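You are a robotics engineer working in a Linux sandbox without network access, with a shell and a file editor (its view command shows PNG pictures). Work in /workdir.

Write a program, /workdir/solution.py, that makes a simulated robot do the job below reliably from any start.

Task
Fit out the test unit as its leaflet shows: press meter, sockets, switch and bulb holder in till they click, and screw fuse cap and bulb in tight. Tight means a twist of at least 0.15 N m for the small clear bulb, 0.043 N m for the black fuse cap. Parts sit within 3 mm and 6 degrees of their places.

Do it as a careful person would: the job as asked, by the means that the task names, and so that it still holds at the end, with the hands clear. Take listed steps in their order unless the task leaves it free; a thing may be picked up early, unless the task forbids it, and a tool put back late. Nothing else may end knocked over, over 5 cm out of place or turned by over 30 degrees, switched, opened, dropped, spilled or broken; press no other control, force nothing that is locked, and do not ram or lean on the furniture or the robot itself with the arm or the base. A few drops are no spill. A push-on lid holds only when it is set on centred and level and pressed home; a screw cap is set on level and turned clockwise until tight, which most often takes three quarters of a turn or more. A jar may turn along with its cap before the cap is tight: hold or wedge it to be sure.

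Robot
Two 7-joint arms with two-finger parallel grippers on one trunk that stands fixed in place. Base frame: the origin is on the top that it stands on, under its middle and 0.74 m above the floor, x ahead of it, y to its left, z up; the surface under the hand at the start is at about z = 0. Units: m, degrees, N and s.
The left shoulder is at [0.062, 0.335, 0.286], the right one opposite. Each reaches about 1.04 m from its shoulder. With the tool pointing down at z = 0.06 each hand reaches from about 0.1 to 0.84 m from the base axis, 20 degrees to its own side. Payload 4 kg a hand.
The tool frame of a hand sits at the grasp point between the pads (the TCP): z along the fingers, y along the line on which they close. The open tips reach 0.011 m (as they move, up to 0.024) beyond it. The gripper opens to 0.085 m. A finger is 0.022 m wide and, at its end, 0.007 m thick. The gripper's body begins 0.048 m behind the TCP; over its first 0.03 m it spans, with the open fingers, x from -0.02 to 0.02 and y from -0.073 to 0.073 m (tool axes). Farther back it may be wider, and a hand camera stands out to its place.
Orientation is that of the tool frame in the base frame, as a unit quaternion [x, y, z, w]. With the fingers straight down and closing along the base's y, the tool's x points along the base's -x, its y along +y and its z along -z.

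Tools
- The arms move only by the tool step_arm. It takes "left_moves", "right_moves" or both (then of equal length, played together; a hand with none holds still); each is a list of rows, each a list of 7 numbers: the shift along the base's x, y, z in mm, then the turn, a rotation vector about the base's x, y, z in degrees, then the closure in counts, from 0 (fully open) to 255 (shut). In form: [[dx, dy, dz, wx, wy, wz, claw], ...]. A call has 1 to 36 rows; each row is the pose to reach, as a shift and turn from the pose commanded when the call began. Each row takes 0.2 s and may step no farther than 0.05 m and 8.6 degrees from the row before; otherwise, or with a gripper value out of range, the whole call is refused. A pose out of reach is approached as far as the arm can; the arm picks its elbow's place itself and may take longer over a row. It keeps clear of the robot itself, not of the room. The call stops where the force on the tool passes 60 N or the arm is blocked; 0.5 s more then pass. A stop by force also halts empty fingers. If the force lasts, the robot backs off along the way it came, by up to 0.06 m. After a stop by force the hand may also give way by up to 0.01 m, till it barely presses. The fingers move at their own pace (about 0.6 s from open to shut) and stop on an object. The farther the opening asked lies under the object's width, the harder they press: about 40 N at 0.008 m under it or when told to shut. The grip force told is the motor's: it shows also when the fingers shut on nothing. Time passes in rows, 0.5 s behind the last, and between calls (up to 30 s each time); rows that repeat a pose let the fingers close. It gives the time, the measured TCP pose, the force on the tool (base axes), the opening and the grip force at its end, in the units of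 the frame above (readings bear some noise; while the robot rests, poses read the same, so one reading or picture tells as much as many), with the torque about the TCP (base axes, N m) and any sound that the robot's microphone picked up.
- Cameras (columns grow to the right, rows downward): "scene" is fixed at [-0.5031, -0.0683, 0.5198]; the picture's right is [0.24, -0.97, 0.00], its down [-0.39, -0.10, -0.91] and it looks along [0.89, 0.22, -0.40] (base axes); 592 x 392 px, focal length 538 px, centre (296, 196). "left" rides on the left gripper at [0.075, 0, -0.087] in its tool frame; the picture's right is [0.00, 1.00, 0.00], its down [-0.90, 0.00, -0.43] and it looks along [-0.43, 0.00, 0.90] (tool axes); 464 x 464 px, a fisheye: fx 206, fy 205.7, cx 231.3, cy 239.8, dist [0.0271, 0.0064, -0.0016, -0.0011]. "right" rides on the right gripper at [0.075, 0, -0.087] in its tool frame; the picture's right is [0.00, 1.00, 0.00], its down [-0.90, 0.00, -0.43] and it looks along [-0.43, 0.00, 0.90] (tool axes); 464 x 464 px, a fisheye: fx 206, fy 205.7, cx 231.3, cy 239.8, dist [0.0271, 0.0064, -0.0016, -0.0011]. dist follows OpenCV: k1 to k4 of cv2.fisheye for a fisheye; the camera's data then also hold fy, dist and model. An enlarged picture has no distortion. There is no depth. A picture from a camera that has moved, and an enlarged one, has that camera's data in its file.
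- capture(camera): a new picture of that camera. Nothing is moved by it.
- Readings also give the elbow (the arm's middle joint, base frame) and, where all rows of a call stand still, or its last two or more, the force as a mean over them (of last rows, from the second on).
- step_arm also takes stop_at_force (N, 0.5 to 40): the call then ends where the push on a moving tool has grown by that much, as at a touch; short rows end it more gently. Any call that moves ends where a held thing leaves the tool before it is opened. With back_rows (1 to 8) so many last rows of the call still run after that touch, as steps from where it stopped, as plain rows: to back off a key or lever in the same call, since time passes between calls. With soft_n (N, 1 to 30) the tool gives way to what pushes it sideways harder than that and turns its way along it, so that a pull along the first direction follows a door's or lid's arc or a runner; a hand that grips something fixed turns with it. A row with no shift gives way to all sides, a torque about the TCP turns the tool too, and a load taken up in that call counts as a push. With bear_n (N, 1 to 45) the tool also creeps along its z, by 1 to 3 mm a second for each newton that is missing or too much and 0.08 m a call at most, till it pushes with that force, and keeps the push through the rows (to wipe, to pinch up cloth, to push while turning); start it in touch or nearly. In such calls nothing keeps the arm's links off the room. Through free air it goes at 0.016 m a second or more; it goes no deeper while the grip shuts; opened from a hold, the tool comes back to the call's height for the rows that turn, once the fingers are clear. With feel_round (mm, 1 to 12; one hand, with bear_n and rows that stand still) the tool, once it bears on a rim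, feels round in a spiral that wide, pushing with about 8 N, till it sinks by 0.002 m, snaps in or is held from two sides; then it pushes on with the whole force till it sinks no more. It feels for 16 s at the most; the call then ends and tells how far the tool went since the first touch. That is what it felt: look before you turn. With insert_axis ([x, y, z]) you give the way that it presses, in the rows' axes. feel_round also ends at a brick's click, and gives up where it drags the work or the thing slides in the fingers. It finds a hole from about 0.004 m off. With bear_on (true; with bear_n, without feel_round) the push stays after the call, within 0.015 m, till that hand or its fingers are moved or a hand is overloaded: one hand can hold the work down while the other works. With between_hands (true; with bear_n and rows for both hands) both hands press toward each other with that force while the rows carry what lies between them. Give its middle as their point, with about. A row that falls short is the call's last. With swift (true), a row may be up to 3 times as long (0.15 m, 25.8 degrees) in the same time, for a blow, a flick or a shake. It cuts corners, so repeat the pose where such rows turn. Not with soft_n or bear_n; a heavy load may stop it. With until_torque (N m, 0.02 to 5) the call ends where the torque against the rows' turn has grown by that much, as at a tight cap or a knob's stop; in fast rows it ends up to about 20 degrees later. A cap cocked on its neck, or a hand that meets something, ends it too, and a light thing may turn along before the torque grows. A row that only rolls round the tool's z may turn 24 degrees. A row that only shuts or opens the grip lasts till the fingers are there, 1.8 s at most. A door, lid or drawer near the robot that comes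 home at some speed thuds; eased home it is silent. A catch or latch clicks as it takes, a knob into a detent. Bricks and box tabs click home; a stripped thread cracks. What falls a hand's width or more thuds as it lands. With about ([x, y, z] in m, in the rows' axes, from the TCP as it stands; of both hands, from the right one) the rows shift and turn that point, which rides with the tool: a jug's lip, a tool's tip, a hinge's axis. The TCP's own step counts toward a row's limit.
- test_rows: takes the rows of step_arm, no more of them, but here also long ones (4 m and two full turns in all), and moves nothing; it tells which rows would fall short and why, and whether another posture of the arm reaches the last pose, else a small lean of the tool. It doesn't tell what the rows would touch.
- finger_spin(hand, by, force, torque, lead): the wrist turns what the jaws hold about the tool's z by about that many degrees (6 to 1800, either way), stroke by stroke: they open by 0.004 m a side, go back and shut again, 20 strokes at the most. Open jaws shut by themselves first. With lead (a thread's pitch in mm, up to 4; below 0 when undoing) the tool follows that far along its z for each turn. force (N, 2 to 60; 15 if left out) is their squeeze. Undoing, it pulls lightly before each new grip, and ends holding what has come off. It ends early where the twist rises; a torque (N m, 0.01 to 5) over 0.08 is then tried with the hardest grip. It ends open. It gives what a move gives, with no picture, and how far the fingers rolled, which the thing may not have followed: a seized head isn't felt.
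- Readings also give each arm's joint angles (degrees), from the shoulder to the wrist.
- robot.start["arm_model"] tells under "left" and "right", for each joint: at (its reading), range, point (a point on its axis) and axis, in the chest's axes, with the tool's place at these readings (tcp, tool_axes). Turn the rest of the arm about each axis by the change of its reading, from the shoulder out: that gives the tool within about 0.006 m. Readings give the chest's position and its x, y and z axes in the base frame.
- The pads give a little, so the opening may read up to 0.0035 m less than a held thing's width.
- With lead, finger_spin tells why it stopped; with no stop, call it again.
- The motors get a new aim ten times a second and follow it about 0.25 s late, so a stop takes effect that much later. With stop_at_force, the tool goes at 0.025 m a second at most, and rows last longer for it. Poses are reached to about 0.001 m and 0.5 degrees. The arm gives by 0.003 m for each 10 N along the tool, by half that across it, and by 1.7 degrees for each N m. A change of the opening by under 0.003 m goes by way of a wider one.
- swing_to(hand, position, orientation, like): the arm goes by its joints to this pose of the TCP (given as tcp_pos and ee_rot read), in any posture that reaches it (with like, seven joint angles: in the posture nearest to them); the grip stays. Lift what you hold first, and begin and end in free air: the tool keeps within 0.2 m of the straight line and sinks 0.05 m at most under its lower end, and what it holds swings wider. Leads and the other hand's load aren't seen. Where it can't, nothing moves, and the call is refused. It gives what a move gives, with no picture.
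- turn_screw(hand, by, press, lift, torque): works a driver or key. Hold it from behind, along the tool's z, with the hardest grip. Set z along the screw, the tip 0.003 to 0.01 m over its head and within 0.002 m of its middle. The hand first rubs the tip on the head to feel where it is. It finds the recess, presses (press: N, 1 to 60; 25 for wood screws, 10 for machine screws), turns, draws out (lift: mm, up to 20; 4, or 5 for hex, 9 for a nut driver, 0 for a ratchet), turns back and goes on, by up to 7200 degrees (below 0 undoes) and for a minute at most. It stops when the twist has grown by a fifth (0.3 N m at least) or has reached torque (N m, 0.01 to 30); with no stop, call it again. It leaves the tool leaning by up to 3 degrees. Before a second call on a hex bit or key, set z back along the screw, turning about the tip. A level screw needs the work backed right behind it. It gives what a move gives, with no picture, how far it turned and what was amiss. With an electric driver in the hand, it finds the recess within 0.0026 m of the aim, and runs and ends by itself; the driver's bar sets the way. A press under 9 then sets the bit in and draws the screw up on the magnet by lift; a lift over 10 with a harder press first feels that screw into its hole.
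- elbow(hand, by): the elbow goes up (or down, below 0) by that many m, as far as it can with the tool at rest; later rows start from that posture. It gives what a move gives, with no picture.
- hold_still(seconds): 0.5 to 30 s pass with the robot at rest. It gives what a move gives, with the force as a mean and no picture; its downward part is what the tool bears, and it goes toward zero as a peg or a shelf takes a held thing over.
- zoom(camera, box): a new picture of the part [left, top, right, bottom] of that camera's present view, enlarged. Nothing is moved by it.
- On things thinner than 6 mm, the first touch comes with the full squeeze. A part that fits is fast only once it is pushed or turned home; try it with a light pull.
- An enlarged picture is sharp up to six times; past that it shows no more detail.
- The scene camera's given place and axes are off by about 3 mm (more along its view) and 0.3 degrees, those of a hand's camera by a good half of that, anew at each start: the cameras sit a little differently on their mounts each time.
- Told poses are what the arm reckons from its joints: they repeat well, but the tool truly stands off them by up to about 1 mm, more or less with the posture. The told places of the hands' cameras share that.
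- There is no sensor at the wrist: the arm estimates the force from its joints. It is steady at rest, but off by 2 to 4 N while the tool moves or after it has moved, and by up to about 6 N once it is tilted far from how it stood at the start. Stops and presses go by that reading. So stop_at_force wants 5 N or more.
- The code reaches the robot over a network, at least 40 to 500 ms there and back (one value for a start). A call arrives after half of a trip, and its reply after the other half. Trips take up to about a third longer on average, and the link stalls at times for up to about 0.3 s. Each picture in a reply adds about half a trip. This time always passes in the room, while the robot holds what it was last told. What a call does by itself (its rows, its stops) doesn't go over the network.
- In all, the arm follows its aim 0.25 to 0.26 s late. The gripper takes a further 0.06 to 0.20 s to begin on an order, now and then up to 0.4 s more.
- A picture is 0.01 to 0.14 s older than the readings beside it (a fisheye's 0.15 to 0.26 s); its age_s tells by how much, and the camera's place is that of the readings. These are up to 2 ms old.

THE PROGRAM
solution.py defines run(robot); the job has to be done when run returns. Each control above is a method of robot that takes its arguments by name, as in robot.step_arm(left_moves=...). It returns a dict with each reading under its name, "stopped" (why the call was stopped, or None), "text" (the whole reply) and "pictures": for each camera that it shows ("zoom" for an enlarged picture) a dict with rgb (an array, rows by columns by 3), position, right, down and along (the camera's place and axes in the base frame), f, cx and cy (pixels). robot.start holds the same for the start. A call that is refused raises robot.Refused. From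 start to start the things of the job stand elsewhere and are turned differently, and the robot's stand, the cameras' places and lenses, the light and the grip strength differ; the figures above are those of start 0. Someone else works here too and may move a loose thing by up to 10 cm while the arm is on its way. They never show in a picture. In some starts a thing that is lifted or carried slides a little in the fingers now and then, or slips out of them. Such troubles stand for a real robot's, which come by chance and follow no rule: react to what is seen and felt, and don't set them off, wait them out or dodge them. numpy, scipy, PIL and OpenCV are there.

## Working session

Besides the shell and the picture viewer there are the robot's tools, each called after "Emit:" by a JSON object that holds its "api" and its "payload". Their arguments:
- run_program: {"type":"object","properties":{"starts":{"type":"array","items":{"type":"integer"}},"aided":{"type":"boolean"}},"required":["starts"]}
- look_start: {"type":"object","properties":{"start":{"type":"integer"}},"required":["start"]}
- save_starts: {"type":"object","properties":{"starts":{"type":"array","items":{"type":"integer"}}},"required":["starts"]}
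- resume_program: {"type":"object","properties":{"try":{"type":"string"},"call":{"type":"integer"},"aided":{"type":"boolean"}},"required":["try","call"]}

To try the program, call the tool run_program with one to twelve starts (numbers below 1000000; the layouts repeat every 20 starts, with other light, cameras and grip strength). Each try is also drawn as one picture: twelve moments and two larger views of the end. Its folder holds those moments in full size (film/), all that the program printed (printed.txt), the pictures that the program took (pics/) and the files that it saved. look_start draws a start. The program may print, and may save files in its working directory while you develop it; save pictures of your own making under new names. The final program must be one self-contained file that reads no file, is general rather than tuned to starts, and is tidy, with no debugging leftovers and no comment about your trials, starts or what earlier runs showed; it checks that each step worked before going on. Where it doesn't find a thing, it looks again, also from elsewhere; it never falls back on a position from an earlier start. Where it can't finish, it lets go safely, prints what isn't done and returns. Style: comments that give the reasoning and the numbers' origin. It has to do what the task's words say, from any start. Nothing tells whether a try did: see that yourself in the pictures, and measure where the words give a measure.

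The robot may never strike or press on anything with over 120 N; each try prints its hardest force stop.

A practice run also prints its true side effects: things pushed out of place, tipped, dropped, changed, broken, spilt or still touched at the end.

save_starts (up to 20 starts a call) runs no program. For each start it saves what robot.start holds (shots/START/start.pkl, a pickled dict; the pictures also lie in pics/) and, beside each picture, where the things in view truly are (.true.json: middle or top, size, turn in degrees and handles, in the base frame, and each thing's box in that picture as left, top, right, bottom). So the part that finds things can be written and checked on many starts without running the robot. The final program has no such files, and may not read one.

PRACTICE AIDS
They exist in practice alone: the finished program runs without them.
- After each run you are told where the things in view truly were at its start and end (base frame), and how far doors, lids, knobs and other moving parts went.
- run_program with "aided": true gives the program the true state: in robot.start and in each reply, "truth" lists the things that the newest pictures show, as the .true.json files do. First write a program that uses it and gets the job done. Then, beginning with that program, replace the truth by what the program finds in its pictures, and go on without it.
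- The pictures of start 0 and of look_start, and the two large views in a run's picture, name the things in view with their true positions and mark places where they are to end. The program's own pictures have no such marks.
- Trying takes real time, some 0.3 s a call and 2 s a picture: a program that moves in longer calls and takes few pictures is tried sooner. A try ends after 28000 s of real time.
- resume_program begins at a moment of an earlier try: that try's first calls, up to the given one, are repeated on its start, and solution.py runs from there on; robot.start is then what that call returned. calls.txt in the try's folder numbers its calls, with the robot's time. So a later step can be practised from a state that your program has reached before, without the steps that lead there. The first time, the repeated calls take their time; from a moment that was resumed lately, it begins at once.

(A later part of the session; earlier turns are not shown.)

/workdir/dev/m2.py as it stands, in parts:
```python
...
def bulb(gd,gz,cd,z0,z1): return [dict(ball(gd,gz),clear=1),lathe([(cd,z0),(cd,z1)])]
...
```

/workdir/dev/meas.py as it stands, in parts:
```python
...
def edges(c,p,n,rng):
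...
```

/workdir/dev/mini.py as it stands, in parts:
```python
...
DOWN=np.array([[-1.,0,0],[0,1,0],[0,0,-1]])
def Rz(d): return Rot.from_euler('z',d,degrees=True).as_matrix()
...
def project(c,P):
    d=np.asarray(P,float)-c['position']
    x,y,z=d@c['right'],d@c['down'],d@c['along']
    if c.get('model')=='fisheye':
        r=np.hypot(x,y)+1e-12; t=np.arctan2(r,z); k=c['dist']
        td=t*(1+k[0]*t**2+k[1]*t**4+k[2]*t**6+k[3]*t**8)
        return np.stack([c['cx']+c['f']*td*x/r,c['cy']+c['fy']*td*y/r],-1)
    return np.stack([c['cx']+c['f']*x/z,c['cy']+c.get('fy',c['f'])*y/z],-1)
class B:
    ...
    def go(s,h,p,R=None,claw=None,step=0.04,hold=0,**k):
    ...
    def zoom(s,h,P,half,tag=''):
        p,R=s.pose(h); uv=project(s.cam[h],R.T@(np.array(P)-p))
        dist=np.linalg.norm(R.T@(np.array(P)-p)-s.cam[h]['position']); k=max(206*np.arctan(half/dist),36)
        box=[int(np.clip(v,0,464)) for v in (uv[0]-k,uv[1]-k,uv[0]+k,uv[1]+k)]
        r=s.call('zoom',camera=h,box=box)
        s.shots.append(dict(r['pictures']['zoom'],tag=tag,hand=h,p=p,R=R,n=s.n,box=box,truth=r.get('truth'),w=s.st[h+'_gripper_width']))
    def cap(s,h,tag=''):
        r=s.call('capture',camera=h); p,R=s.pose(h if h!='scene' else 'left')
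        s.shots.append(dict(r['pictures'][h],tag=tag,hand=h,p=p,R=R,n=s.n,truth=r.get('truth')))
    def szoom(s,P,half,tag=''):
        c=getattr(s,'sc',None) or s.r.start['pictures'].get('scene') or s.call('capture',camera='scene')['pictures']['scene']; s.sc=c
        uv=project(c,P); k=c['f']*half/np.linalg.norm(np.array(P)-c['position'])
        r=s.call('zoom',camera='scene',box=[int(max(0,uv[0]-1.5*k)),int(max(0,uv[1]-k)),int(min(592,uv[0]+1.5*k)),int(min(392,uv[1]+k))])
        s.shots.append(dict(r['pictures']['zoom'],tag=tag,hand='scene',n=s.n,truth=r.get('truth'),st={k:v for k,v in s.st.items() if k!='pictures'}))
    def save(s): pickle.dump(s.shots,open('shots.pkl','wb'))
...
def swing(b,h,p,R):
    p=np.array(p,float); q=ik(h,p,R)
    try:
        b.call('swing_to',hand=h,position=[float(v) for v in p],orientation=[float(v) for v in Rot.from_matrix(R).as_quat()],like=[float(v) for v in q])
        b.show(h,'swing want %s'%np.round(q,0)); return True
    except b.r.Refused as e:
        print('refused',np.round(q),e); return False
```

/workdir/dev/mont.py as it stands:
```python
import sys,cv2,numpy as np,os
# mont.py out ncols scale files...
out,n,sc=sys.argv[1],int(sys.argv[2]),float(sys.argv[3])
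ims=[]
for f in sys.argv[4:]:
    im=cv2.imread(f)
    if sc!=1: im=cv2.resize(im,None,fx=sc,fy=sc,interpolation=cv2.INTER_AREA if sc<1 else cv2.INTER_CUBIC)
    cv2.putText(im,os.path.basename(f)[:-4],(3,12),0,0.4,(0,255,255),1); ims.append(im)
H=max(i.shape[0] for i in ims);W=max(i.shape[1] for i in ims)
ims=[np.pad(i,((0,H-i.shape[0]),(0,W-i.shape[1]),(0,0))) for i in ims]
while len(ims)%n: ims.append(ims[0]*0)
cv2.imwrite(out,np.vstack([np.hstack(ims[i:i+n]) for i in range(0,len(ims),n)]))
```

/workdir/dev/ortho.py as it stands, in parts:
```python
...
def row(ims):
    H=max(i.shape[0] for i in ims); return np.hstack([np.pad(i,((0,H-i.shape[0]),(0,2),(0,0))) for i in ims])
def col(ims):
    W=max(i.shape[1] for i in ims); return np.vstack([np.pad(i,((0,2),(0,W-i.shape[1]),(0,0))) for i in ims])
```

```bash
cd /workdir; cat runs/007_start11/log.txt | tr -d ',' | sed -e 's/ M \[[^]]*\]//' | awk '/go err/ && !/stopped|sound/ && NR>22 {next} {print}' | cut -c1-420
```

```text
1 go err [-0.7  0.4  0.5] 0.38 2.2 [0.2993 0.5504 0.3305] F [-1.2 0.3 -1.1] w 0.0852 0.1 []
2 go err [-0.4 -1.1 -0.6] 0.45 4.3 [0.3696 -0.2011 0.1994] F [0.6 2.4 -0.7] w 0.0852 0.0 []
3 go err [0.4 1.  0.4] 0.34 5.9 [0.3729 -0.2385 0.1604] F [0.1 0.7 0.4] w 0.0316 0.1 []
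4 go err [-0.1  0.3 -0.7] 0.34 7.2 [0.3724 -0.2392 0.0608] F [-0.9 2.1 -0.6] w 0.0316 0.1 []
5 go err [0.2 0.  0.7] 0.46 8.0 [0.3727 -0.2395 0.0622] F [-0.8 1.9 -0.8] w 0.0316 0.0 []
6 go err [-0.3 -0.5 -0.2] 0.27 8.9 [0.3722 -0.24 0.0413] F [-0.9 0.4 1.0] w 0.0316 0.1 []
7 go err [-0.3 -0.5 -0.2] 0.37 9.7 [0.3722 -0.24 0.0413] F [-1.0 0.5 0.7] w 0.0316 0.0 []
9 go err [1.  0.9 0.2] 0.27 11.4 [0.3735 -0.2386 0.0417] F [-1.5 0.6 1.0] w 0.0187 37.9 []
11 go err [-1.3 -0.1  0.2] 0.27 12.9 [0.3712 -0.2396 0.1517] F [0.0 0.1 -0.9] w 0.0187 37.7 []
12 go err [ 0.3  0.2 -0.2] 0.66 15.2 [0.325 0.0657 0.1513] F [0.0 -0.2 -1.9] w 0.0187 37.3 []
14 go err [ 0.4 -0.3  0.2] 0.28 16.5 [0.3251 0.0652 0.1022] F [0.2 0.1 -0.3] w 0.0187 38.3 []
15 go err [ 0.4 -0.3  0.3] 0.43 17.4 [0.3251 0.0652 0.1023] F [0.5 -0.3 -1.0] w 0.0187 37.7 []
16 go err [ 0.   0.6 -0.5] 0.38 18.2 [0.3247 0.0661 0.1015] F [1.1 -1.2 -0.8] w 0.0187 37.9 []
18 go err [ 0.2  0.2 18.1] 0.38 20.4 [0.3249 0.0657 0.0971] F [-0.3 0.3 0.9] w 0.0187 37.5 ["stopped in row 6 (right hand): the force on the tool changed by as much as was asked; the commanded pose now lies on the row's line as far along as the tool got"]
20 bear 8 22.4 [0.325 0.0662 0.0967] F [-0.9 -0.3 7.0] w 0.0187 37.4 []
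21 bear 14 24.3 [0.3256 0.0674 0.0969] F [-1.6 -1.2 14.1] w 0.0187 37.6 []
22 bear 20 26.1 [0.3258 0.0681 0.0969] F [-0.8 -1.4 19.1] w 0.0187 38.1 []
23 bear 26 28.0 [0.3263 0.0689 0.0965] F [-2.4 -2.2 26.7] w 0.0187 37.5 []
24 bear 32 29.8 [0.3265 0.0694 0.0965] F [-3.1 -1.6 31.8] w 0.0187 37.6 []
25 bear 40 31.7 [0.3268 0.0704 0.0918] F [-3.6 -1.9 39.0] w 0.0187 37.6 []
```

```bash
cd /workdir; python3 dev/mont.py view/a.png 3 1 runs/007_start11/pics/*_zoom.png
```

```text
(no output)
```

View /workdir/view/a.png

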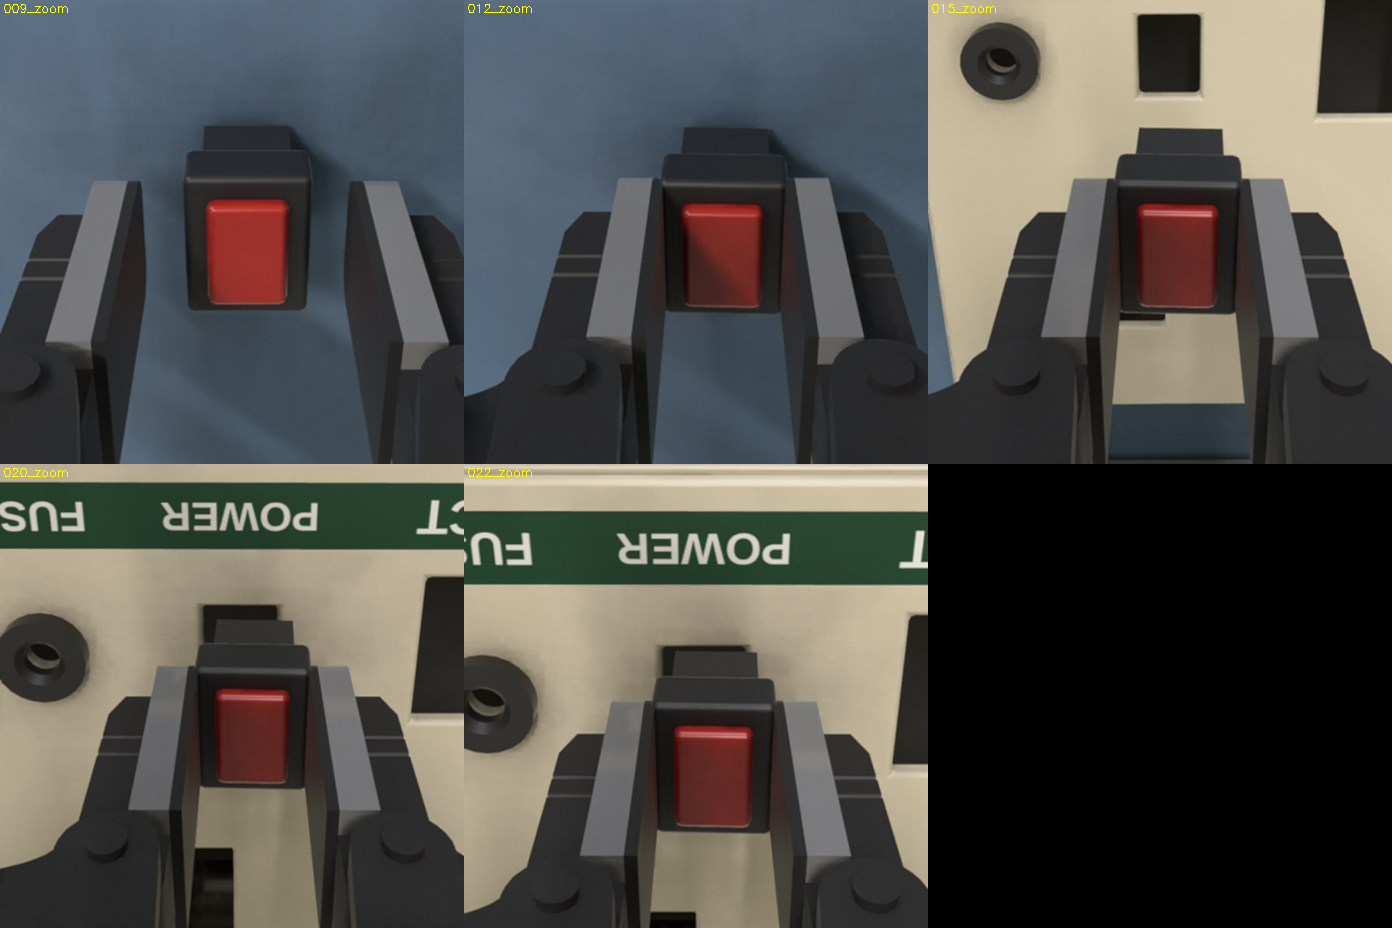

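```bash
cd /workdir
mkdir -p src; cat > src/10_head.py <<'E'
"""Fit out the test unit as its leaflet shows.

The leaflet's steps are: meter, both sockets, switch, fuse cap, bulb holder, bulb.

Everything on the table is known by a model made of convex solids. The same models serve to
find things in the hand cameras' pictures, to measure their poses by their outlines, and to keep
the hands off them. A part that can't go straight from where it lies to its place is first set
down somewhere better. Just before a part goes in, it and its hole are measured from one camera
pose, so that the errors of the arm and of the camera's mount drop out.

Lengths are in mm, angles in degrees. A pose is a 4 x 4 matrix, in the base frame unless its name
says otherwise.
"""
import itertools

import cv2
import numpy as np
from numpy.linalg import inv, norm
from scipy.ndimage import gaussian_filter1d
from scipy.spatial import ConvexHull
from scipy.spatial.transform import Rotation


# ------------------------------------------------------------------------------------------ poses

def pose(x=0.0, y=0.0, z=0.0, yaw=0.0, pitch=0.0, roll=0.0):
    """A frame at (x, y, z), turned about z, then about its new y, then about its new x."""
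    frame = np.eye(4)
    frame[:3, :3] = Rotation.from_euler("ZYX", [yaw, pitch, roll], degrees=True).as_matrix()
    frame[:3, 3] = x, y, z
    return frame


def apply(frame, points):
    return np.asarray(points, float) @ frame[:3, :3].T + frame[:3, 3]


def moved(frame, step):
    """The frame shifted by step[:3] and turned about its own origin by the vector step[3:]."""
    new = frame.copy()
    new[:3, 3] += step[:3]
    new[:3, :3] = Rotation.from_rotvec(step[3:], degrees=True).as_matrix() @ frame[:3, :3]
    return new


def step_between(start, end):
    """The step for which moved(start, step) is end."""
    turn = Rotation.from_matrix(end[:3, :3] @ start[:3, :3].T).as_rotvec(degrees=True)
    return np.r_[end[:3, 3] - start[:3, 3], turn]


def yaw_of(frame):
    """The heading of a frame that is pitched or rolled by little, taken from its y axis."""
    return np.degrees(np.arctan2(-frame[0, 1], frame[1, 1]))


def tilt_of(frame):
    return np.degrees(np.arccos(np.clip(frame[2, 2], -1, 1)))


def unit_length(vectors):
    return vectors / (norm(vectors, axis=-1, keepdims=True) + 1e-12)


E
cat > src/20_shapes.py <<'E'
# ----------------------------------------------------------------------------------------- shapes

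# Typical RGB values. Only the direction of the step between two of them is used, in log colour,
# so brightness and colour cast don't matter.
TABLE = (62, 80, 98)
BLACK = (36, 37, 40)
WHITE = (175, 174, 166)
BEIGE = (188, 178, 152)
GREEN = (50, 82, 60)
RED = (165, 45, 40)
BRASS = (165, 125, 40)
DISPLAY = (125, 145, 155)
GLASS = (98, 100, 98)
CREAM = (135, 132, 115)
STEEL = (105, 112, 120)
WOOD = (145, 105, 65)
GREY = (85, 85, 88)


class Solid:
    """A convex piece of a model: the hull of some corners, grown by the radius of its edges."""

    def __init__(self, corners, colour, rounding=0.0, clear=False):
        self.corners = np.array(corners, float)
        self.colour, self.rounding, self.clear = colour, rounding, clear
        self.sunk = 0.0
        self.centre = self.corners.mean(0)
        self.radius = norm(self.corners - self.centre, axis=1).max() + 2 * rounding
        hull = ConvexHull(self.corners)
        self.planes = np.unique(hull.equations.round(5), axis=0) - [0, 0, 0, rounding]
        normals = hull.equations[:, :3]
        creases = [(np.delete(hull.simplices[i], k), (i, j))
                   for i, around in enumerate(hull.neighbors) for k, j in enumerate(around)
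                   if i < j and normals[i] @ normals[j] < 0.9999]
        self.edges = self.corners[np.array([ends for ends, _ in creases])]
        self.flanks = normals[np.array([faces for _, faces in creases])]

    def outline(self, eye, spacing):
        """Evenly spaced points of the outline seen from eye, and the way outward at each."""
        sight = unit_length(eye - self.edges[:, 0])
        on_outline = np.einsum("efk,ek->ef", self.flanks, sight).prod(1) < 0
        start = self.edges[on_outline, 0]
        along = self.edges[on_outline, 1] - start
        lengths = norm(np.cross(along, sight[on_outline]), axis=1)
        ends = np.cumsum(lengths)
        marks = np.arange(spacing / 2, lengths.sum(), spacing)
        edge = np.searchsorted(ends, marks)
        points = start[edge] + along[edge] * (1 - (ends[edge] - marks) / lengths[edge])[:, None]
        outward = unit_length(np.cross(along[edge], eye - points))
        outward *= np.sign(np.sum(outward * (points - self.centre), 1))[:, None]
        return points + self.rounding * outward, outward

    def entry(self, eye, rays):
        """How far each ray from eye goes till it enters the solid; infinite if it misses."""
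        reach = np.full(len(rays), np.inf)
        to_centre = self.centre - eye
        near = np.flatnonzero(to_centre @ to_centre - (rays @ to_centre) ** 2 < self.radius ** 2)
        rate = rays[near] @ self.planes[:, :3].T + 1e-12
        crossing = -(self.planes[:, :3] @ eye + self.planes[:, 3]) / rate
        enters = np.where(rate < 0, crossing, 0).max(1)
        leaves = np.where(rate > 0, crossing, np.inf).min(1)
        reach[near] = np.where(enters < leaves, enters, np.inf)
        return reach

    def distance(self, points):
        """A lower bound of each point's distance from the solid, exact in front of a face."""
        return (points @ self.planes[:, :3].T + self.planes[:, 3]).max(1)


def box(xs, ys, zs, colour=BLACK, rounding=0.0):
    spans = [(min(span) + rounding, max(span) - rounding) for span in (xs, ys, zs)]
    return Solid(list(itertools.product(*spans)), colour, rounding)


def block(width, depth, zs, colour=BLACK, at=(0, 0), rounding=0.0):
    return box((at[0] - width / 2, at[0] + width / 2), (at[1] - depth / 2, at[1] + depth / 2), zs,
               colour, rounding)


def turned(profile, colour, at=(0, 0), clear=False):
    """A solid of revolution from pairs of diameter and height."""
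    angles = np.radians(np.arange(0, 360, 10))
    return Solid([(at[0] + d / 2 * np.cos(a), at[1] + d / 2 * np.sin(a), z)
                  for d, z in profile for a in angles], colour, clear=clear)


def cylinder(diameter, zs, colour=BLACK, at=(0, 0)):
    return turned([(diameter, z) for z in zs], colour, at)


def cutout(width, depth, at):
    """A hole in the unit's 3 mm panel. Its outline lies on its walls, under a 0.7 mm chamfer."""
    hole = block(width, depth, (PANEL, PANEL + 0.05), BLACK, at)
    walls = block(width, depth, (PANEL - 3, PANEL - 0.7), BLACK, at)
    hole.edges, hole.flanks, hole.sunk = walls.edges, walls.flanks * [-1, -1, 1], 5.0
    return hole


class Thing:
    """A model and where it is; pose is None while that isn't known."""

    def __init__(self, name, solids, where=None):
        self.name, self.solids, self.pose = name, solids, where

    def at(self, where):
        return Thing(self.name, self.solids, where)


# All sizes are measured from enlarged pictures. A model's origin is the middle of its foot. Seen
# from the unit's labelled front, its x points right and its y to the back.
PANEL = 56.0
METER_AT, HOLDER_AT = (-56, 34), (54, 32)
BLACK_AT, WHITE_AT, SWITCH_AT, FUSE_AT = (-70, -34), (-12, -34), (38, -34), (77, -34)
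UNIT = [block(200, 150, (0, PANEL), BEIGE, rounding=1.0),
        cutout(48.7, 36.7, METER_AT), cutout(28.7, 28.7, HOLDER_AT),
        cutout(28.7, 32.7, BLACK_AT), cutout(28.7, 32.7, WHITE_AT), cutout(14.7, 20.7, SWITCH_AT),
        cylinder(18, (PANEL, PANEL + 4), BLACK, FUSE_AT),
        block(190, 13, (PANEL, PANEL + 0.2), GREEN, (0, -63)),
        block(244, 24, (0, 3), BEIGE)]
STAND = [block(96, 48, (0, 26), WOOD, rounding=0.8),
         cylinder(27.8, (26, 26.05), (70, 48, 28), (24, 0)),
         cylinder(7, (26, 26.05), (40, 28, 18), (-30, 0))]
METER = [block(48, 36, (0, 20)), block(55, 43, (20, 28), rounding=1.0),
         block(41, 29, (28, 28.2), DISPLAY, (-3.5, 2)), cylinder(5.6, (28, 29), BRASS, (22, -14.5))]
SWITCH = [block(14, 20, (0, 16)), block(19, 25, (16, 24), rounding=1.0),
          block(12, 18, (24, 25.6), RED)]
FUSE_CAP = [cylinder(5, (0, 20.5), STEEL), turned([(16.2, 20.5), (16.2, 32), (14, 33.2)], BLACK)]
HOLDER = [block(28, 28, (0, 12), WHITE), cylinder(42, (12, 15), WHITE),
          cylinder(39, (15, 38), WHITE), cylinder(31, (38, 38.05), (125, 124, 118))]
BULB = [cylinder(26, (4, 25.4), STEEL), cylinder(26, (25.4, 25.5), CREAM),
        turned([(45 * np.cos(a), 52 + 22.5 * np.sin(a)) for a in np.radians(range(-85, 86, 10))],
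               GLASS, clear=True)]


def socket(colour):
    rings = [cylinder(6.8, (29, 29.1), BRASS, (x, 0)) for x in (-9.5, 9.5)]
    bores = [cylinder(5.2, (29.1, 29.2), BLACK, (x, 0)) for x in (-9.5, 9.5)]
    return [block(28, 32, (0, 20)), block(35, 39, (20, 29), colour, rounding=1.2)] + rings + bores


E
cat > src/30_vision.py <<'E'
# ----------------------------------------------------------------------------------------- vision

def log_colour(rgb):
    """Brightness and two hues on a log scale. Hue counts threefold, as shadows leave it alone."""
    red, green, blue = np.moveaxis(np.log(np.asarray(rgb, np.float32) + 12), -1, 0)
    return np.stack([(red + green + blue) / 3, 3 * (blue - red), 3 * (green - red)], -1)


def sample(image, pixels):
    pixels = pixels.astype(np.float32)
    return cv2.remap(image, pixels[..., 0], pixels[..., 1], cv2.INTER_LINEAR,
                     borderMode=cv2.BORDER_REPLICATE)


class View:
    """A picture and the pose of its camera (x right, y down, z along the view)."""

    def __init__(self, picture, camera):
        self.rgb = np.asarray(picture["rgb"], np.float32)
        self.camera, self.eye = camera, camera[:3, 3]
        self.focal = np.array([picture["f"], picture.get("fy", picture["f"])])
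        self.centre = np.array([picture["cx"], picture["cy"]]) - 0.5
        self.size = np.array(self.rgb.shape[1::-1])
        self.fisheye = picture.get("model") == "fisheye"
        if self.fisheye:
            self.angles = np.linspace(0, 1.6, 400)
            self.radii = self.angles * np.polyval([*picture["dist"][::-1], 1], self.angles ** 2)

    def project(self, points):
        local = (points - self.eye) @ self.camera[:3, :3]
        if self.fisheye:
            angle = np.arctan2(norm(local[..., :2], axis=-1), local[..., 2])
            flat = unit_length(local[..., :2]) * np.interp(angle, self.angles, self.radii)[..., None]
        else:
            flat = local[..., :2] / np.maximum(local[..., 2:], 1e-3)
        return self.centre + self.focal * flat

    def rays(self, pixels):
        flat = (pixels - self.centre) / self.focal
        radius = norm(flat, axis=-1, keepdims=True)
        angle = np.interp(radius, self.radii, self.angles) if self.fisheye else np.arctan(radius)
        local = np.concatenate([unit_length(flat) * np.sin(angle), np.cos(angle)], -1)
        return local @ self.camera[:3, :3].T

    def shows(self, pixels):
        """Whether pixels lie in the picture, which for a fisheye is the inscribed circle."""
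        if self.fisheye:
            return norm(pixels - self.centre, axis=-1) < self.size[0] / 2 - 8
        return np.all((pixels > 3) & (pixels < self.size - 4), -1)


def entries(things, eye, rays):
    """For each solid of the things (rows), how far each ray (columns) goes till it enters."""
    rows = []
    for thing in things:
        local_eye, local_rays = apply(inv(thing.pose), eye), rays @ thing.pose[:3, :3]
        rows += [solid.entry(local_eye, local_rays) for solid in thing.solids]
    return np.array(rows)


def visible_outline(thing, others, eye, spacing):
    """Points of a thing's outlines that can be seen from eye against another colour.

    Gives the points, the way outward at each and the step in log colour to expect that way.
    """
    pieces = [solid.outline(apply(inv(thing.pose), eye), spacing) for solid in thing.solids]
    owner = np.repeat(np.arange(len(pieces)), [len(points) for points, _ in pieces])
    points = apply(thing.pose, np.vstack([points for points, _ in pieces]))
    outward = np.vstack([way for _, way in pieces]) @ thing.pose[:3, :3].T
    solids = [solid for each in [thing, *others] for solid in each.solids]
    # A ray that passes just outside an outline meets what hides it, or else its background.
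    reach = entries([thing, *others], eye, unit_length(points + 0.2 * outward - eye))
    reach[owner, np.arange(len(points))] = np.inf
    slack = 0.7 + np.array([solid.sunk for solid in thing.solids])[owner]
    opaque = [not solid.clear for solid in solids]
    seen = reach[opaque].min(0) > norm(points - eye, axis=1) - slack
    colours = log_colour([solid.colour for solid in solids] + [TABLE])
    step = colours[np.where(np.isfinite(reach.min(0)), reach.argmin(0), -1)] - colours[owner]
    keep = seen & (norm(step, axis=1) > 0.2)
    return points[keep], outward[keep], unit_length(step[keep])


def find_edges(view, pixels, normals, steps, span):
    """How many pixels along each normal the expected colour step lies, and whether it was found."""
    offsets = np.arange(-round(span) - 4, round(span) + 4.1, 0.5)
    line = pixels[:, None] + normals[:, None] * offsets[:, None]
    aside = (normals[:, ::-1] * [-1, 1])[:, None]
    profile = np.mean([sample(view.rgb, line + k * aside) for k in range(-2, 3)], 0)
    slope = 2 * gaussian_filter1d(log_colour(profile), 2, axis=1, order=1)
    strength = np.einsum("nsk,nk->ns", slope, steps)
    peak = (strength >= np.roll(strength, 1, 1)) & (strength > np.roll(strength, -1, 1))
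    peak &= (strength > 0.02) & (strength > 0.4 * norm(slope, axis=2)) & (abs(offsets) <= span + 1)
    merit = peak * np.sqrt(abs(strength)) * np.exp(-0.5 * (offsets / span) ** 2)
    found = offsets[merit.argmax(1)]
    # A lens blurs light, not log colour, so the edge's exact place is taken from linear values.
    rise = norm(gaussian_filter1d((profile / 255) ** GAMMA, 1.5, axis=1, order=1), axis=2)
    for _ in range(3):
        weight = rise ** 2 * np.exp(-0.5 * ((offsets - found[:, None]) / 1.5) ** 2) + 1e-20
        found = weight @ offsets / weight.sum(1)
    return found, peak.any(1)

GAMMA = 2.2

def fit(thing, sights, freedom, spans=(3, 1.5, 0.8, 0.5), spacing=1.0, expected=None):
    """The pose at which a thing's outlines lie on the edges in some pictures.

    sights: pairs of a view and the other things in it.
    freedom: how far the pose may be off the expected one (by default thing.pose): along and about
        the base's axes, or a 6 x 6 matrix whose columns are such steps.
    spans: how far from the outline edges are sought, round by round.
    Gives the pose and the share of the outline that was found where the pose puts it.
    """
    freedom = np.diag(freedom) if np.ndim(freedom) == 1 else freedom
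    expected = thing.pose if expected is None else expected
    where, share = thing.pose, 0.0
    for span in spans:
        slopes, gaps, scales, total = [], [], [], 0
        for view, others in sights:
            points, outward, steps = visible_outline(thing.at(where), others, view.eye, spacing)
            shown = view.shows(view.project(points))
            points, outward, steps = points[shown], outward[shown], steps[shown]
            if len(points) < 8:
                continue
            pixels = view.project(points)
            along = view.project(points + 0.1 * np.cross(outward, unit_length(points - view.eye)))
            normals = unit_length((along - pixels)[:, ::-1] * [-1, 1])
            per_mm = np.sum((view.project(points + 0.1 * outward) - pixels) * normals, 1) / 0.1
            normals, per_mm = normals * np.sign(per_mm)[:, None], abs(per_mm)
            pixel_span = max(span * np.median(per_mm), 2.5)
            gap, found = find_edges(view, pixels, normals, steps, pixel_span)
            lever = np.radians(np.cross(points - where[:3, 3], outward))
            slopes.append((np.c_[outward, lever] * per_mm[:, None])[found])
            gaps.append(gap[found])
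            scales.append(np.full(found.sum(), pixel_span))
            total += len(points)
        if not total:
            return where, 0.0
        slopes, gaps, scales = np.vstack(slopes), np.concatenate(gaps), np.concatenate(scales)
        # Least squares with Cauchy weights. Neighbouring edge points err together, so each counts
        # as if it were uncertain by 3 pixels against the freedom.
        design, wanted, left = slopes @ freedom, gaps + slopes @ step_between(expected, where), gaps
        for width in (1, 0.5, 0.3, 0.3):
            weighted = design.T / (1 + (left / (width * scales)) ** 2) / 3 ** 2
            amounts = np.linalg.solve(weighted @ design + np.eye(6), weighted @ wanted)
            left = wanted - design @ amounts
        where, share = moved(expected, freedom @ amounts), np.sum(abs(left) < 0.6 * scales) / total
    return where, share


E
cat > dev/core.py <<'E'
import glob,pickle,sys
for _f in sorted(glob.glob('/workdir/src/[1-8]*.py')): exec(compile(open(_f).read(),_f,'exec'))
def told(c):
    T=np.eye(4); T[:3,3]=np.array(c['position'])*1000; T[:3,:3]=Rotation.from_matrix(np.stack([c['right'],c['down'],c['along']],1)).as_matrix(); return T
def mkview(c,mount=(0,)*6): return View(c,told(c)@moved(np.eye(4),np.array(mount,float)))
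def tcp(c):
    T=np.eye(4); T[:3,3]=c['p']*1000; T[:3,:3]=c['R']; return T
def draw(view,things,others=(),spacing=1.0,text=''):
    im=(255*(view.rgb[...,::-1]/255.)**.7).astype(np.uint8).copy()
    for t in things:
        P,_,_=visible_outline(t,[o for o in [*things,*others] if o is not t],view.eye,spacing)
        for p in view.project(P): cv2.circle(im,tuple(np.round(p*8).astype(int).tolist()),5,(0,255,0),-1,cv2.LINE_AA,3)
    cv2.putText(im,text,(3,12),0,.45,(0,255,255),1)
    return im
def grid(ims,n,out='/workdir/view/a.png',sc=1):
    ims=[cv2.resize(i,None,fx=sc,fy=sc,interpolation=cv2.INTER_AREA) for i in ims]
    while len(ims)%n: ims.append(ims[0]*0)
    cv2.imwrite(out,np.vstack([np.hstack(ims[i:i+n]) for i in range(0,len(ims),n)]))
def short(T): return np.round(np.r_[T[:3,3],Rotation.from_matrix(T[:3,:3]).as_euler('ZYX',degrees=True)],2).tolist()
np.set_printoptions(suppress=True,linewidth=200,precision=2)
E
cat > dev/e5.py <<'E'
def run(robot):
    b=B(robot); Z=np.array([0,0,1.])
    try:
        T={t['name']:np.array(t['centre']) for t in robot.start['truth']}
        for h in ('left','right'):
            p,R=b.pose(h); b.zoom(h,p,0.065,'fingers')
            for s in(-1,1): b.zoom(h,p+R@[0,s*.045,0],0.022,'finger')
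        h='left'; P=T['panel meter']
        swing(b,h,P+Z*.1,Rz(200)@DOWN)
        for yaw in (200,110,20):
            b.go(h,P+Z*.09,Rz(yaw)@DOWN); b.zoom(h,P,.045,'meter')
            b.go(h,P+Z*.05-Rz(yaw)[:,0]*0.02); b.zoom(h,P,.045,'meter'); b.go(h,P+Z*.09)
        b.go(h,[.42,.36,.2],Rz(0)@DOWN); b.cap(h,'leaflet'); b.zoom(h,[.53,.25,.05],.12,'leaflet')
        b.go(h,[.62,.42,.25],Rz(0)@DOWN); b.cap(h,'leaflet'); b.zoom(h,[.62,.25,.08],.2,'leaflet')
        b.go(h,[.3,.55,.3],Rz(60)@DOWN)
        h='right'; P=T['small clear bulb']
        for yaw in (0,-90,-180):
            b.go(h,P+Z*.12,Rz(yaw)@DOWN); b.zoom(h,P,.06,'lying')
        b.zoom(h,[.37,0,0],.06,'lug')
        b.go(h,[.42,.05,.3],Rz(-90)@DOWN); b.cap(h,'leaflet');b.zoom(h,P,.06,'lying'); b.zoom(h,T['red switch module'],.06,'sw')
        b.go(h,[.42,.05,.4],Rz(0)@DOWN); b.cap(h,'leaflet')
        b.szoom([.6,.05,.13],.2,'leafscene')
    finally:
        b.save()
E
cat dev/mini.py dev/e5.py > solution.py
```

```text
(no output)
```

Emit:
{"api": "run_program", "payload": {"starts": [5], "aided": true}}

```text
start 5: the program ran to its end; ended at 49 s after 43 calls; force stops 0; side effects: none; picture: runs/008_start5/film.png
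truly, at the start (base frame, m): panel meter middle [0.409, 0.279, 0.015], turned -118.0 degrees; black socket module middle [0.272, 0.326, 0.015], turned -109.0 degrees; white socket module middle [0.237, 0.26, 0.015], turned -103.0 degrees; red switch module middle [0.456, 0.089, 0.013], turned 140.0 degrees; black fuse cap middle [0.24, 0.077, 0.017], turned -46.0 degrees; white bulb holder middle [0.464, -0.261, 0.019], turned -134.0 degrees; small clear bulb middle [0.406, -0.046, 0.019], turned -99.0 degrees; test unit leaflet middle [0.597, 0.053, 0.133], turned -86.0 degrees; bulb stand middle [0.42, -0.123, 0.013], turned -90.0 degrees
truly, at the end (base frame, m): panel meter middle [0.409, 0.279, 0.015], turned -118.0 degrees; black socket module middle [0.272, 0.326, 0.015], turned -109.0 degrees; white socket module middle [0.237, 0.26, 0.015], turned -103.0 degrees; red switch module middle [0.456, 0.089, 0.013], turned 140.0 degrees; black fuse cap middle [0.24, 0.077, 0.017], turned -46.0 degrees; white bulb holder middle [0.464, -0.261, 0.019], turned -134.0 degrees; small clear bulb middle [0.406, -0.046, 0.019], turned -99.0 degrees; test unit leaflet middle [0.597, 0.053, 0.133], turned -86.0 degrees; bulb stand middle [0.42, -0.123, 0.013], turned -90.0 degrees
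```

```bash
cd /workdir; python3 - <<'E'
import sys; sys.path.insert(0,'dev')
from ortho import *
S=pickle.load(open('runs/008_start5/shots.pkl','rb'))
print([(i,c['tag']) for i,c in enumerate(S)])
cv2.imwrite('view/a.png',col([row([S[i]['rgb'][...,::-1] for i in k]) for k in ((0,1,14,15),(16,18,22,24))]))
E
```

```text
[(0, 'fingers'), (1, 'finger'), (2, 'finger'), (3, 'fingers'), (4, 'finger'), (5, 'finger'), (6, 'meter'), (7, 'meter'), (8, 'meter'), (9, 'meter'), (10, 'meter'), (11, 'meter'), (12, 'leaflet'), (13, 'leaflet'), (14, 'leaflet'), (15, 'leaflet'), (16, 'lying'), (17, 'lying'), (18, 'lying'), (19, 'lug'), (20, 'leaflet'), (21, 'lying'), (22, 'sw'), (23, 'leaflet'), (24, 'leafscene')]
```

View /workdir/view/a.png

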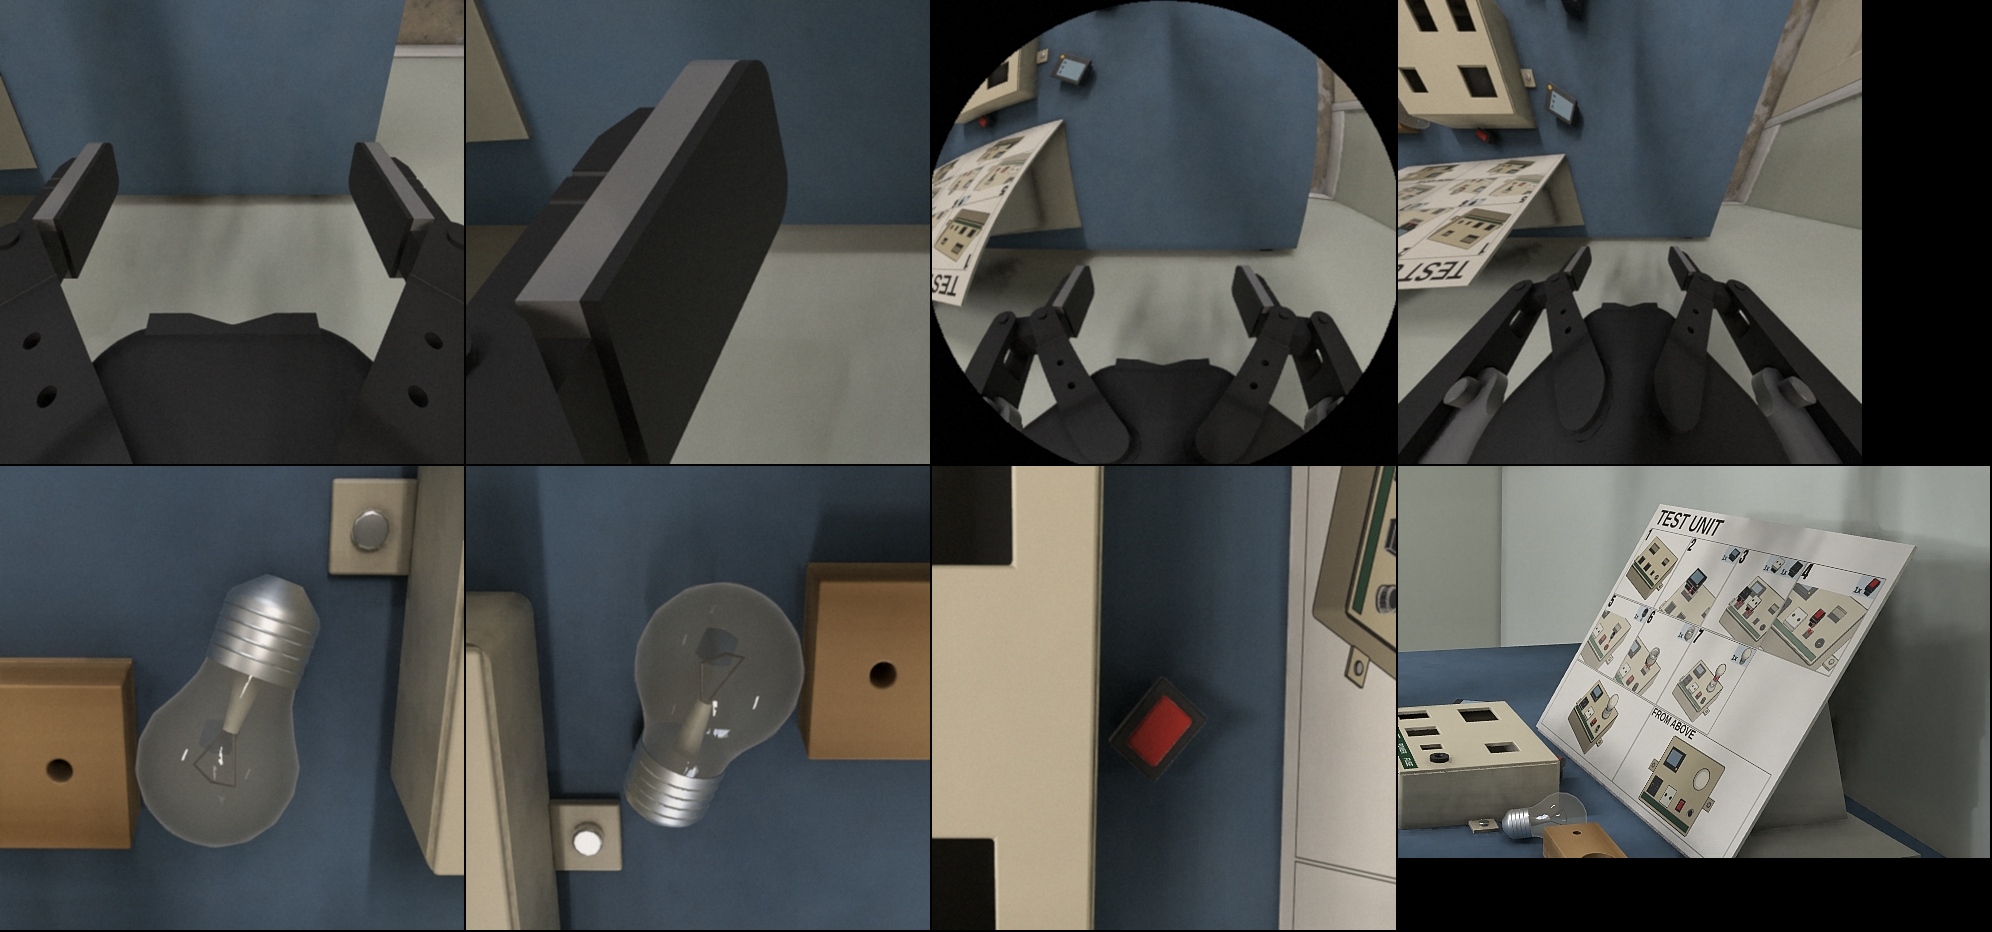

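```bash
cd /workdir; cat > dev/meas2.py <<'E'
import core, inspect
from core import *
src=open('/workdir/src/30_vision.py').read(); a=src.index('def visible_outline'); b=src.index('def find_edges')
exec(src[a:b].replace('def visible_outline','def vo').replace('unit_length(step[keep])','unit_length(step[keep]),owner[keep]'))
def measure(V,build,dims,T,free=None,sp=1,spans=(2,1.2,.8,.5,.5,.4),zs=.5,fr=None,others=(),pv=.15,quiet=False):
    names=list(dims) if free is None else free; k=len(names); x=np.array([dims[n] for n in names],float); x0=x.copy(); T0=T.copy(); off=np.zeros((len(V),3))
    sig=np.r_[[3]*k,fr if fr is not None else [20,20,zs,.01,.01,20],[pv]*3*len(V)]
    B=lambda x:build(**{**dims,**dict(zip(names,x))})
    for span in spans:
        M=B(x); Md=[B(x+.01*e) for e in np.eye(k)]; J=[];R=[];W=[]
        for i,v in enumerate(V):
            Ti=moved(T,np.r_[off[i],0,0,0]); P,N,St,O=vo(Thing('',M,Ti),list(others),v.eye,sp); ok=v.shows(v.project(P)); P,N,St,O=P[ok],N[ok],St[ok],O[ok]
            p=v.project(P); al=v.project(P+.1*np.cross(N,unit_length(P-v.eye))); n=unit_length((al-p)[:,::-1]*[-1,1]); pm=np.sum((v.project(P+.1*N)-p)*n,1)/.1; n*=np.sign(pm)[:,None]; pm=abs(pm)
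            ps=max(span*np.median(pm),2.5); g,f=find_edges(v,p,n,St,ps); Nl=N@T[:3,:3]
            sup=lambda M:np.array([(s.corners@Nl.T).max(0)+s.rounding for s in M])[O,np.arange(len(O))]
            j=np.zeros((len(P),len(sig))); s0=sup(M)
            for q in range(k): j[:,q]=(sup(Md[q])-s0)/.01
            j[:,k:k+3]=N; j[:,k+3:k+6]=np.radians(np.cross(P-T[:3,3],N)); j[:,k+6+3*i:k+9+3*i]=N
            J.append((j*pm[:,None])[f]); R.append(g[f]); W.append(np.full(f.sum(),ps))
        J,R,W=np.vstack(J),np.concatenate(R),np.concatenate(W); cur=np.r_[x-x0,step_between(T0,T),off.ravel()]; left=R
        for wd in (1,.5,.3,.3):
            w=1/(1+(left/(wd*W))**2)/4; d=np.linalg.solve(J.T@(J*w[:,None])+np.diag(1/sig**2),J.T@(w*R)-cur/sig**2); left=R-J@d
        x=x+d[:k]; T=moved(T,d[k:k+6]); off+=d[k+6:].reshape(-1,3)
    if not quiet: print({a:round(float(b),2) for a,b in zip(names,x)},short(T),'pv %.2f med %.2f'%(off.std(),np.median(abs(left))))
    return T,[draw(v,[Thing('',B(x),moved(T,np.r_[o,0,0,0]))],others,sp) for v,o in zip(V,off)]
E
cat > dev/m3.py <<'E'
from meas2 import *
S=pickle.load(open('/workdir/runs/005_start11/shots.pkl','rb')); S0=pickle.load(open('/workdir/runs/004_start11/shots.pkl','rb')); S5=pickle.load(open('/workdir/runs/008_start5/shots.pkl','rb'))
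mt=[-0.61,-1.75,-0.4,0,-.13,.08]; I=[]
def G(t,*more,m=mt): return [mkview(c,m) for c in [c for c in S if c['tag']==t]+[c for c in S0 if c['tag'] in more]]
for g in (1,2.2):
  core.GAMMA=g
  for nm,colr,T in(('white',WHITE,pose(458.5,247.2,-1.4,-160.6)),('black',BLACK,pose(374.1,263.6,-1.4,-90))):
    def so(bw,bd,z0,H,fw,fd,pd,pi,r,zb): return [block(bw,bd,(zb,z0)),block(fw,fd,(z0,29),colr,rounding=r)]+[cylinder(pd,(29,H),BRASS,(s*9.5,0)) for s in(-1,1)]+[cylinder(pi,(H,H+.05),BLACK,(s*9.5,0)) for s in(-1,1)]
    _,i=measure(G(nm,m=[.07,-.38,.04,.08,.06,.04]),so,dict(bw=28,bd=32,z0=20,H=29.1,fw=35,fd=39,pd=6.8,pi=5.2,r=1.2,zb=0),T,zs=3)
def holder(fw,zb,fh,cd,ch,td,H,di): return [block(fw,fw,(zb,fh),WHITE),cylinder(cd,(fh,ch),WHITE),cylinder(td,(ch,H),WHITE),cylinder(di,(H,H+.05),(125,124,118))]
x,i=measure(G('holder'),holder,dict(fw=28,zb=0,fh=12,cd=42,ch=15,td=39,H=38,di=31),pose(183.4,51.7,0,39.5),zs=.1); I+=[i[1]]
def bulb(gd,gz,cd,z0,z1): return [cylinder(cd,(z0,z1-.1),STEEL),cylinder(cd,(z1-.1,z1),CREAM),turned([(gd*np.cos(a),gz+gd/2*np.sin(a)) for a in np.radians(range(-85,86,10))],GLASS,clear=True)]
x,i=measure(G('bulb'),bulb,dict(gd=45,gz=52,cd=26,z0=4,z1=25.5),pose(239,-70),zs=.1); I+=[i[1]]
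def fuse(cd,z0,H,td,fd): return [turned([(cd,z0),(cd,H-1),(td,H)],BLACK),cylinder(fd,(0,z0),STEEL)]
x,i=measure(G('fuse'),fuse,dict(cd=16,z0=20.5,H=33,td=14,fd=5),pose(398.15,-194.2),sp=.7,zs=.1); I+=[i[1]]
def sw(bw,bd,zb,z0,z1,fw,fd,rw,rd,H,r): return [block(bw,bd,(zb,z0)),block(fw,fd,(z0,z1),rounding=r),block(rw,rd,(z1,H),RED)]
x,i=measure(G('switch','switchside'),sw,dict(bw=14,bd=20,zb=0,z0=16,z1=24,fw=19,fd=25,rw=12,rd=18,H=25.6,r=1),pose(372.5,-239.2,0,-139),zs=.1,pv=.5); I+=[i[-1]]
def me(bw,bd,zb,z0,H,fw,fd,dw,dd,dx,dy,bx,by,bb,bh,r): return [block(bw,bd,(zb,z0)),block(fw,fd,(z0,28),rounding=r),block(dw,dd,(28,H),DISPLAY,(dx,dy)),cylinder(bb,(28,bh),BRASS,(bx,by))]
x,i=measure([mkview(c) for c in S5[6:12]],me,dict(bw=48,bd=36,zb=0,z0=20,H=28.2,fw=55,fd=43,dw=41,dd=29,dx=-3.5,dy=2,bx=22,by=-14.5,bb=5.6,bh=29,r=1),pose(409,279,0,-118),zs=2,pv=1,spans=(4,3,2,1,.5,.5,.4)); I+=[i[1]]
def lb(gd,gz,cd,z0,z1,d0,nd,nz): return [turned([(d0,0),(cd,z0),(cd,z1)],(150,150,152)),turned([(cd,z1),(nd,nz)],GLASS,clear=True),turned([(gd*np.cos(a),52+gd/2*np.sin(a)) for a in np.radians(range(-85,86,10))],GLASS,clear=True)]
T=pose(406,-46,19,-9,78)@pose(z=-37)
x,i=measure([mkview(c) for c in S5[16:19]],lb,dict(gd=45,gz=52,cd=26,z0=5,z1=25.5,d0=9,nd=30,nz=36),T,fr=[3,3,2,2,2,9],pv=1,spans=(4,3,2,1,.5,.5,.4)); I+=[i[0]]
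def leaf(W,y1,z1,y0): return [Solid([(a*W/2,y+d,z) for a in(-1,1) for y,z in((y0,2),(y1,z1)) for d in(0,2)],(200,198,190))]
x,i=measure([mkview(S5[k]) for k in (12,13,14,15,20,23)],leaf,dict(W=420,y1=85,z1=265,y0=-96),pose(597,53,0,-86),free=['y1','y0','W'],fr=[.5,.5,.1,.01,.01,1],pv=1,sp=5,spans=(25,15,8,4,3,2,2)); I+=[i[3],i[4]]
grid(I,4)
E
cd dev; python3 m3.py
```

```text
{'bw': 28.02, 'bd': 32.19, 'z0': 19.85, 'H': 29.1, 'fw': 35.13, 'fd': 39.14, 'pd': 6.8, 'pi': 5.28, 'r': 1.44, 'zb': 1.39} [458.52, 247.24, -1.46, -160.56, 0.0, -0.0] pv 0.08 med 0.13
{'bw': 28.43, 'bd': 31.86, 'z0': 19.56, 'H': 29.13, 'fw': 34.66, 'fd': 38.71, 'pd': 6.77, 'pi': 5.26, 'r': 1.04, 'zb': 1.49} [374.14, 263.53, -1.45, -90.22, -0.0, -0.0] pv 0.09 med 0.30
{'bw': 28.02, 'bd': 32.27, 'z0': 19.91, 'H': 29.12, 'fw': 35.05, 'fd': 39.07, 'pd': 6.86, 'pi': 5.43, 'r': 1.43, 'zb': 1.33} [458.52, 247.23, -1.48, -160.56, 0.0, -0.0] pv 0.09 med 0.15
{'bw': 28.56, 'bd': 31.83, 'z0': 19.59, 'H': 29.11, 'fw': 34.75, 'fd': 38.76, 'pd': 6.7, 'pi': 5.36, 'r': 1.1, 'zb': 1.37} [374.13, 263.53, -1.43, -90.23, -0.0, -0.0] pv 0.09 med 0.32
{'fw': 28.0, 'zb': 2.06, 'fh': 11.82, 'cd': 41.91, 'ch': 15.66, 'td': 38.98, 'H': 37.89, 'di': 31.88} [182.76, 52.58, 0.0, 39.16, 0.0, -0.0] pv 0.07 med 0.17
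{'gd': 44.36, 'gz': 51.91, 'cd': 25.89, 'z0': 9.25, 'z1': 25.22} [238.97, -70.02, 0.01, 0.14, 0.0, -0.0] pv 0.07 med 0.29
{'cd': 17.33, 'z0': 21.18, 'H': 32.52, 'td': 15.71, 'fd': 5.04} [397.81, -193.9, 0.07, 5.17, -0.0, -0.0] pv 0.04 med 0.70
{'bw': 14.1, 'bd': 20.08, 'zb': 1.96, 'z0': 13.86, 'z1': 23.18, 'fw': 18.93, 'fd': 24.93, 'rw': 11.3, 'rd': 17.33, 'H': 25.17, 'r': 1.39} [371.41, -238.13, -0.0, -138.92, -0.0, 0.0] pv 0.21 med 0.26
{'bw': 49.09, 'bd': 36.83, 'zb': 1.28, 'z0': 20.34, 'H': 29.06, 'fw': 54.44, 'fd': 42.02, 'dw': 41.39, 'dd': 28.87, 'dx': -3.56, 'dy': 2.0, 'bx': 22.31, 'by': -14.47, 'bb': 4.87, 'bh': 30.44, 'r': -2.45} [408.79, 279.54, -3.58, -117.97, -0.0, 0.0] pv 1.04 med 0.53
{'gd': 44.41, 'gz': 52.0, 'cd': 25.9, 'z0': 7.28, 'z1': 25.07, 'd0': 10.28, 'nd': 28.6, 'nz': 36.0} [373.62, -33.03, 9.28, -17.58, 77.89, 2.85] pv 0.41 med 0.30
{'y1': 81.76, 'y0': -96.25, 'W': 423.37} [596.68, 52.74, 0.02, -86.3, 0.0, -0.0] pv 0.75 med 0.48
```

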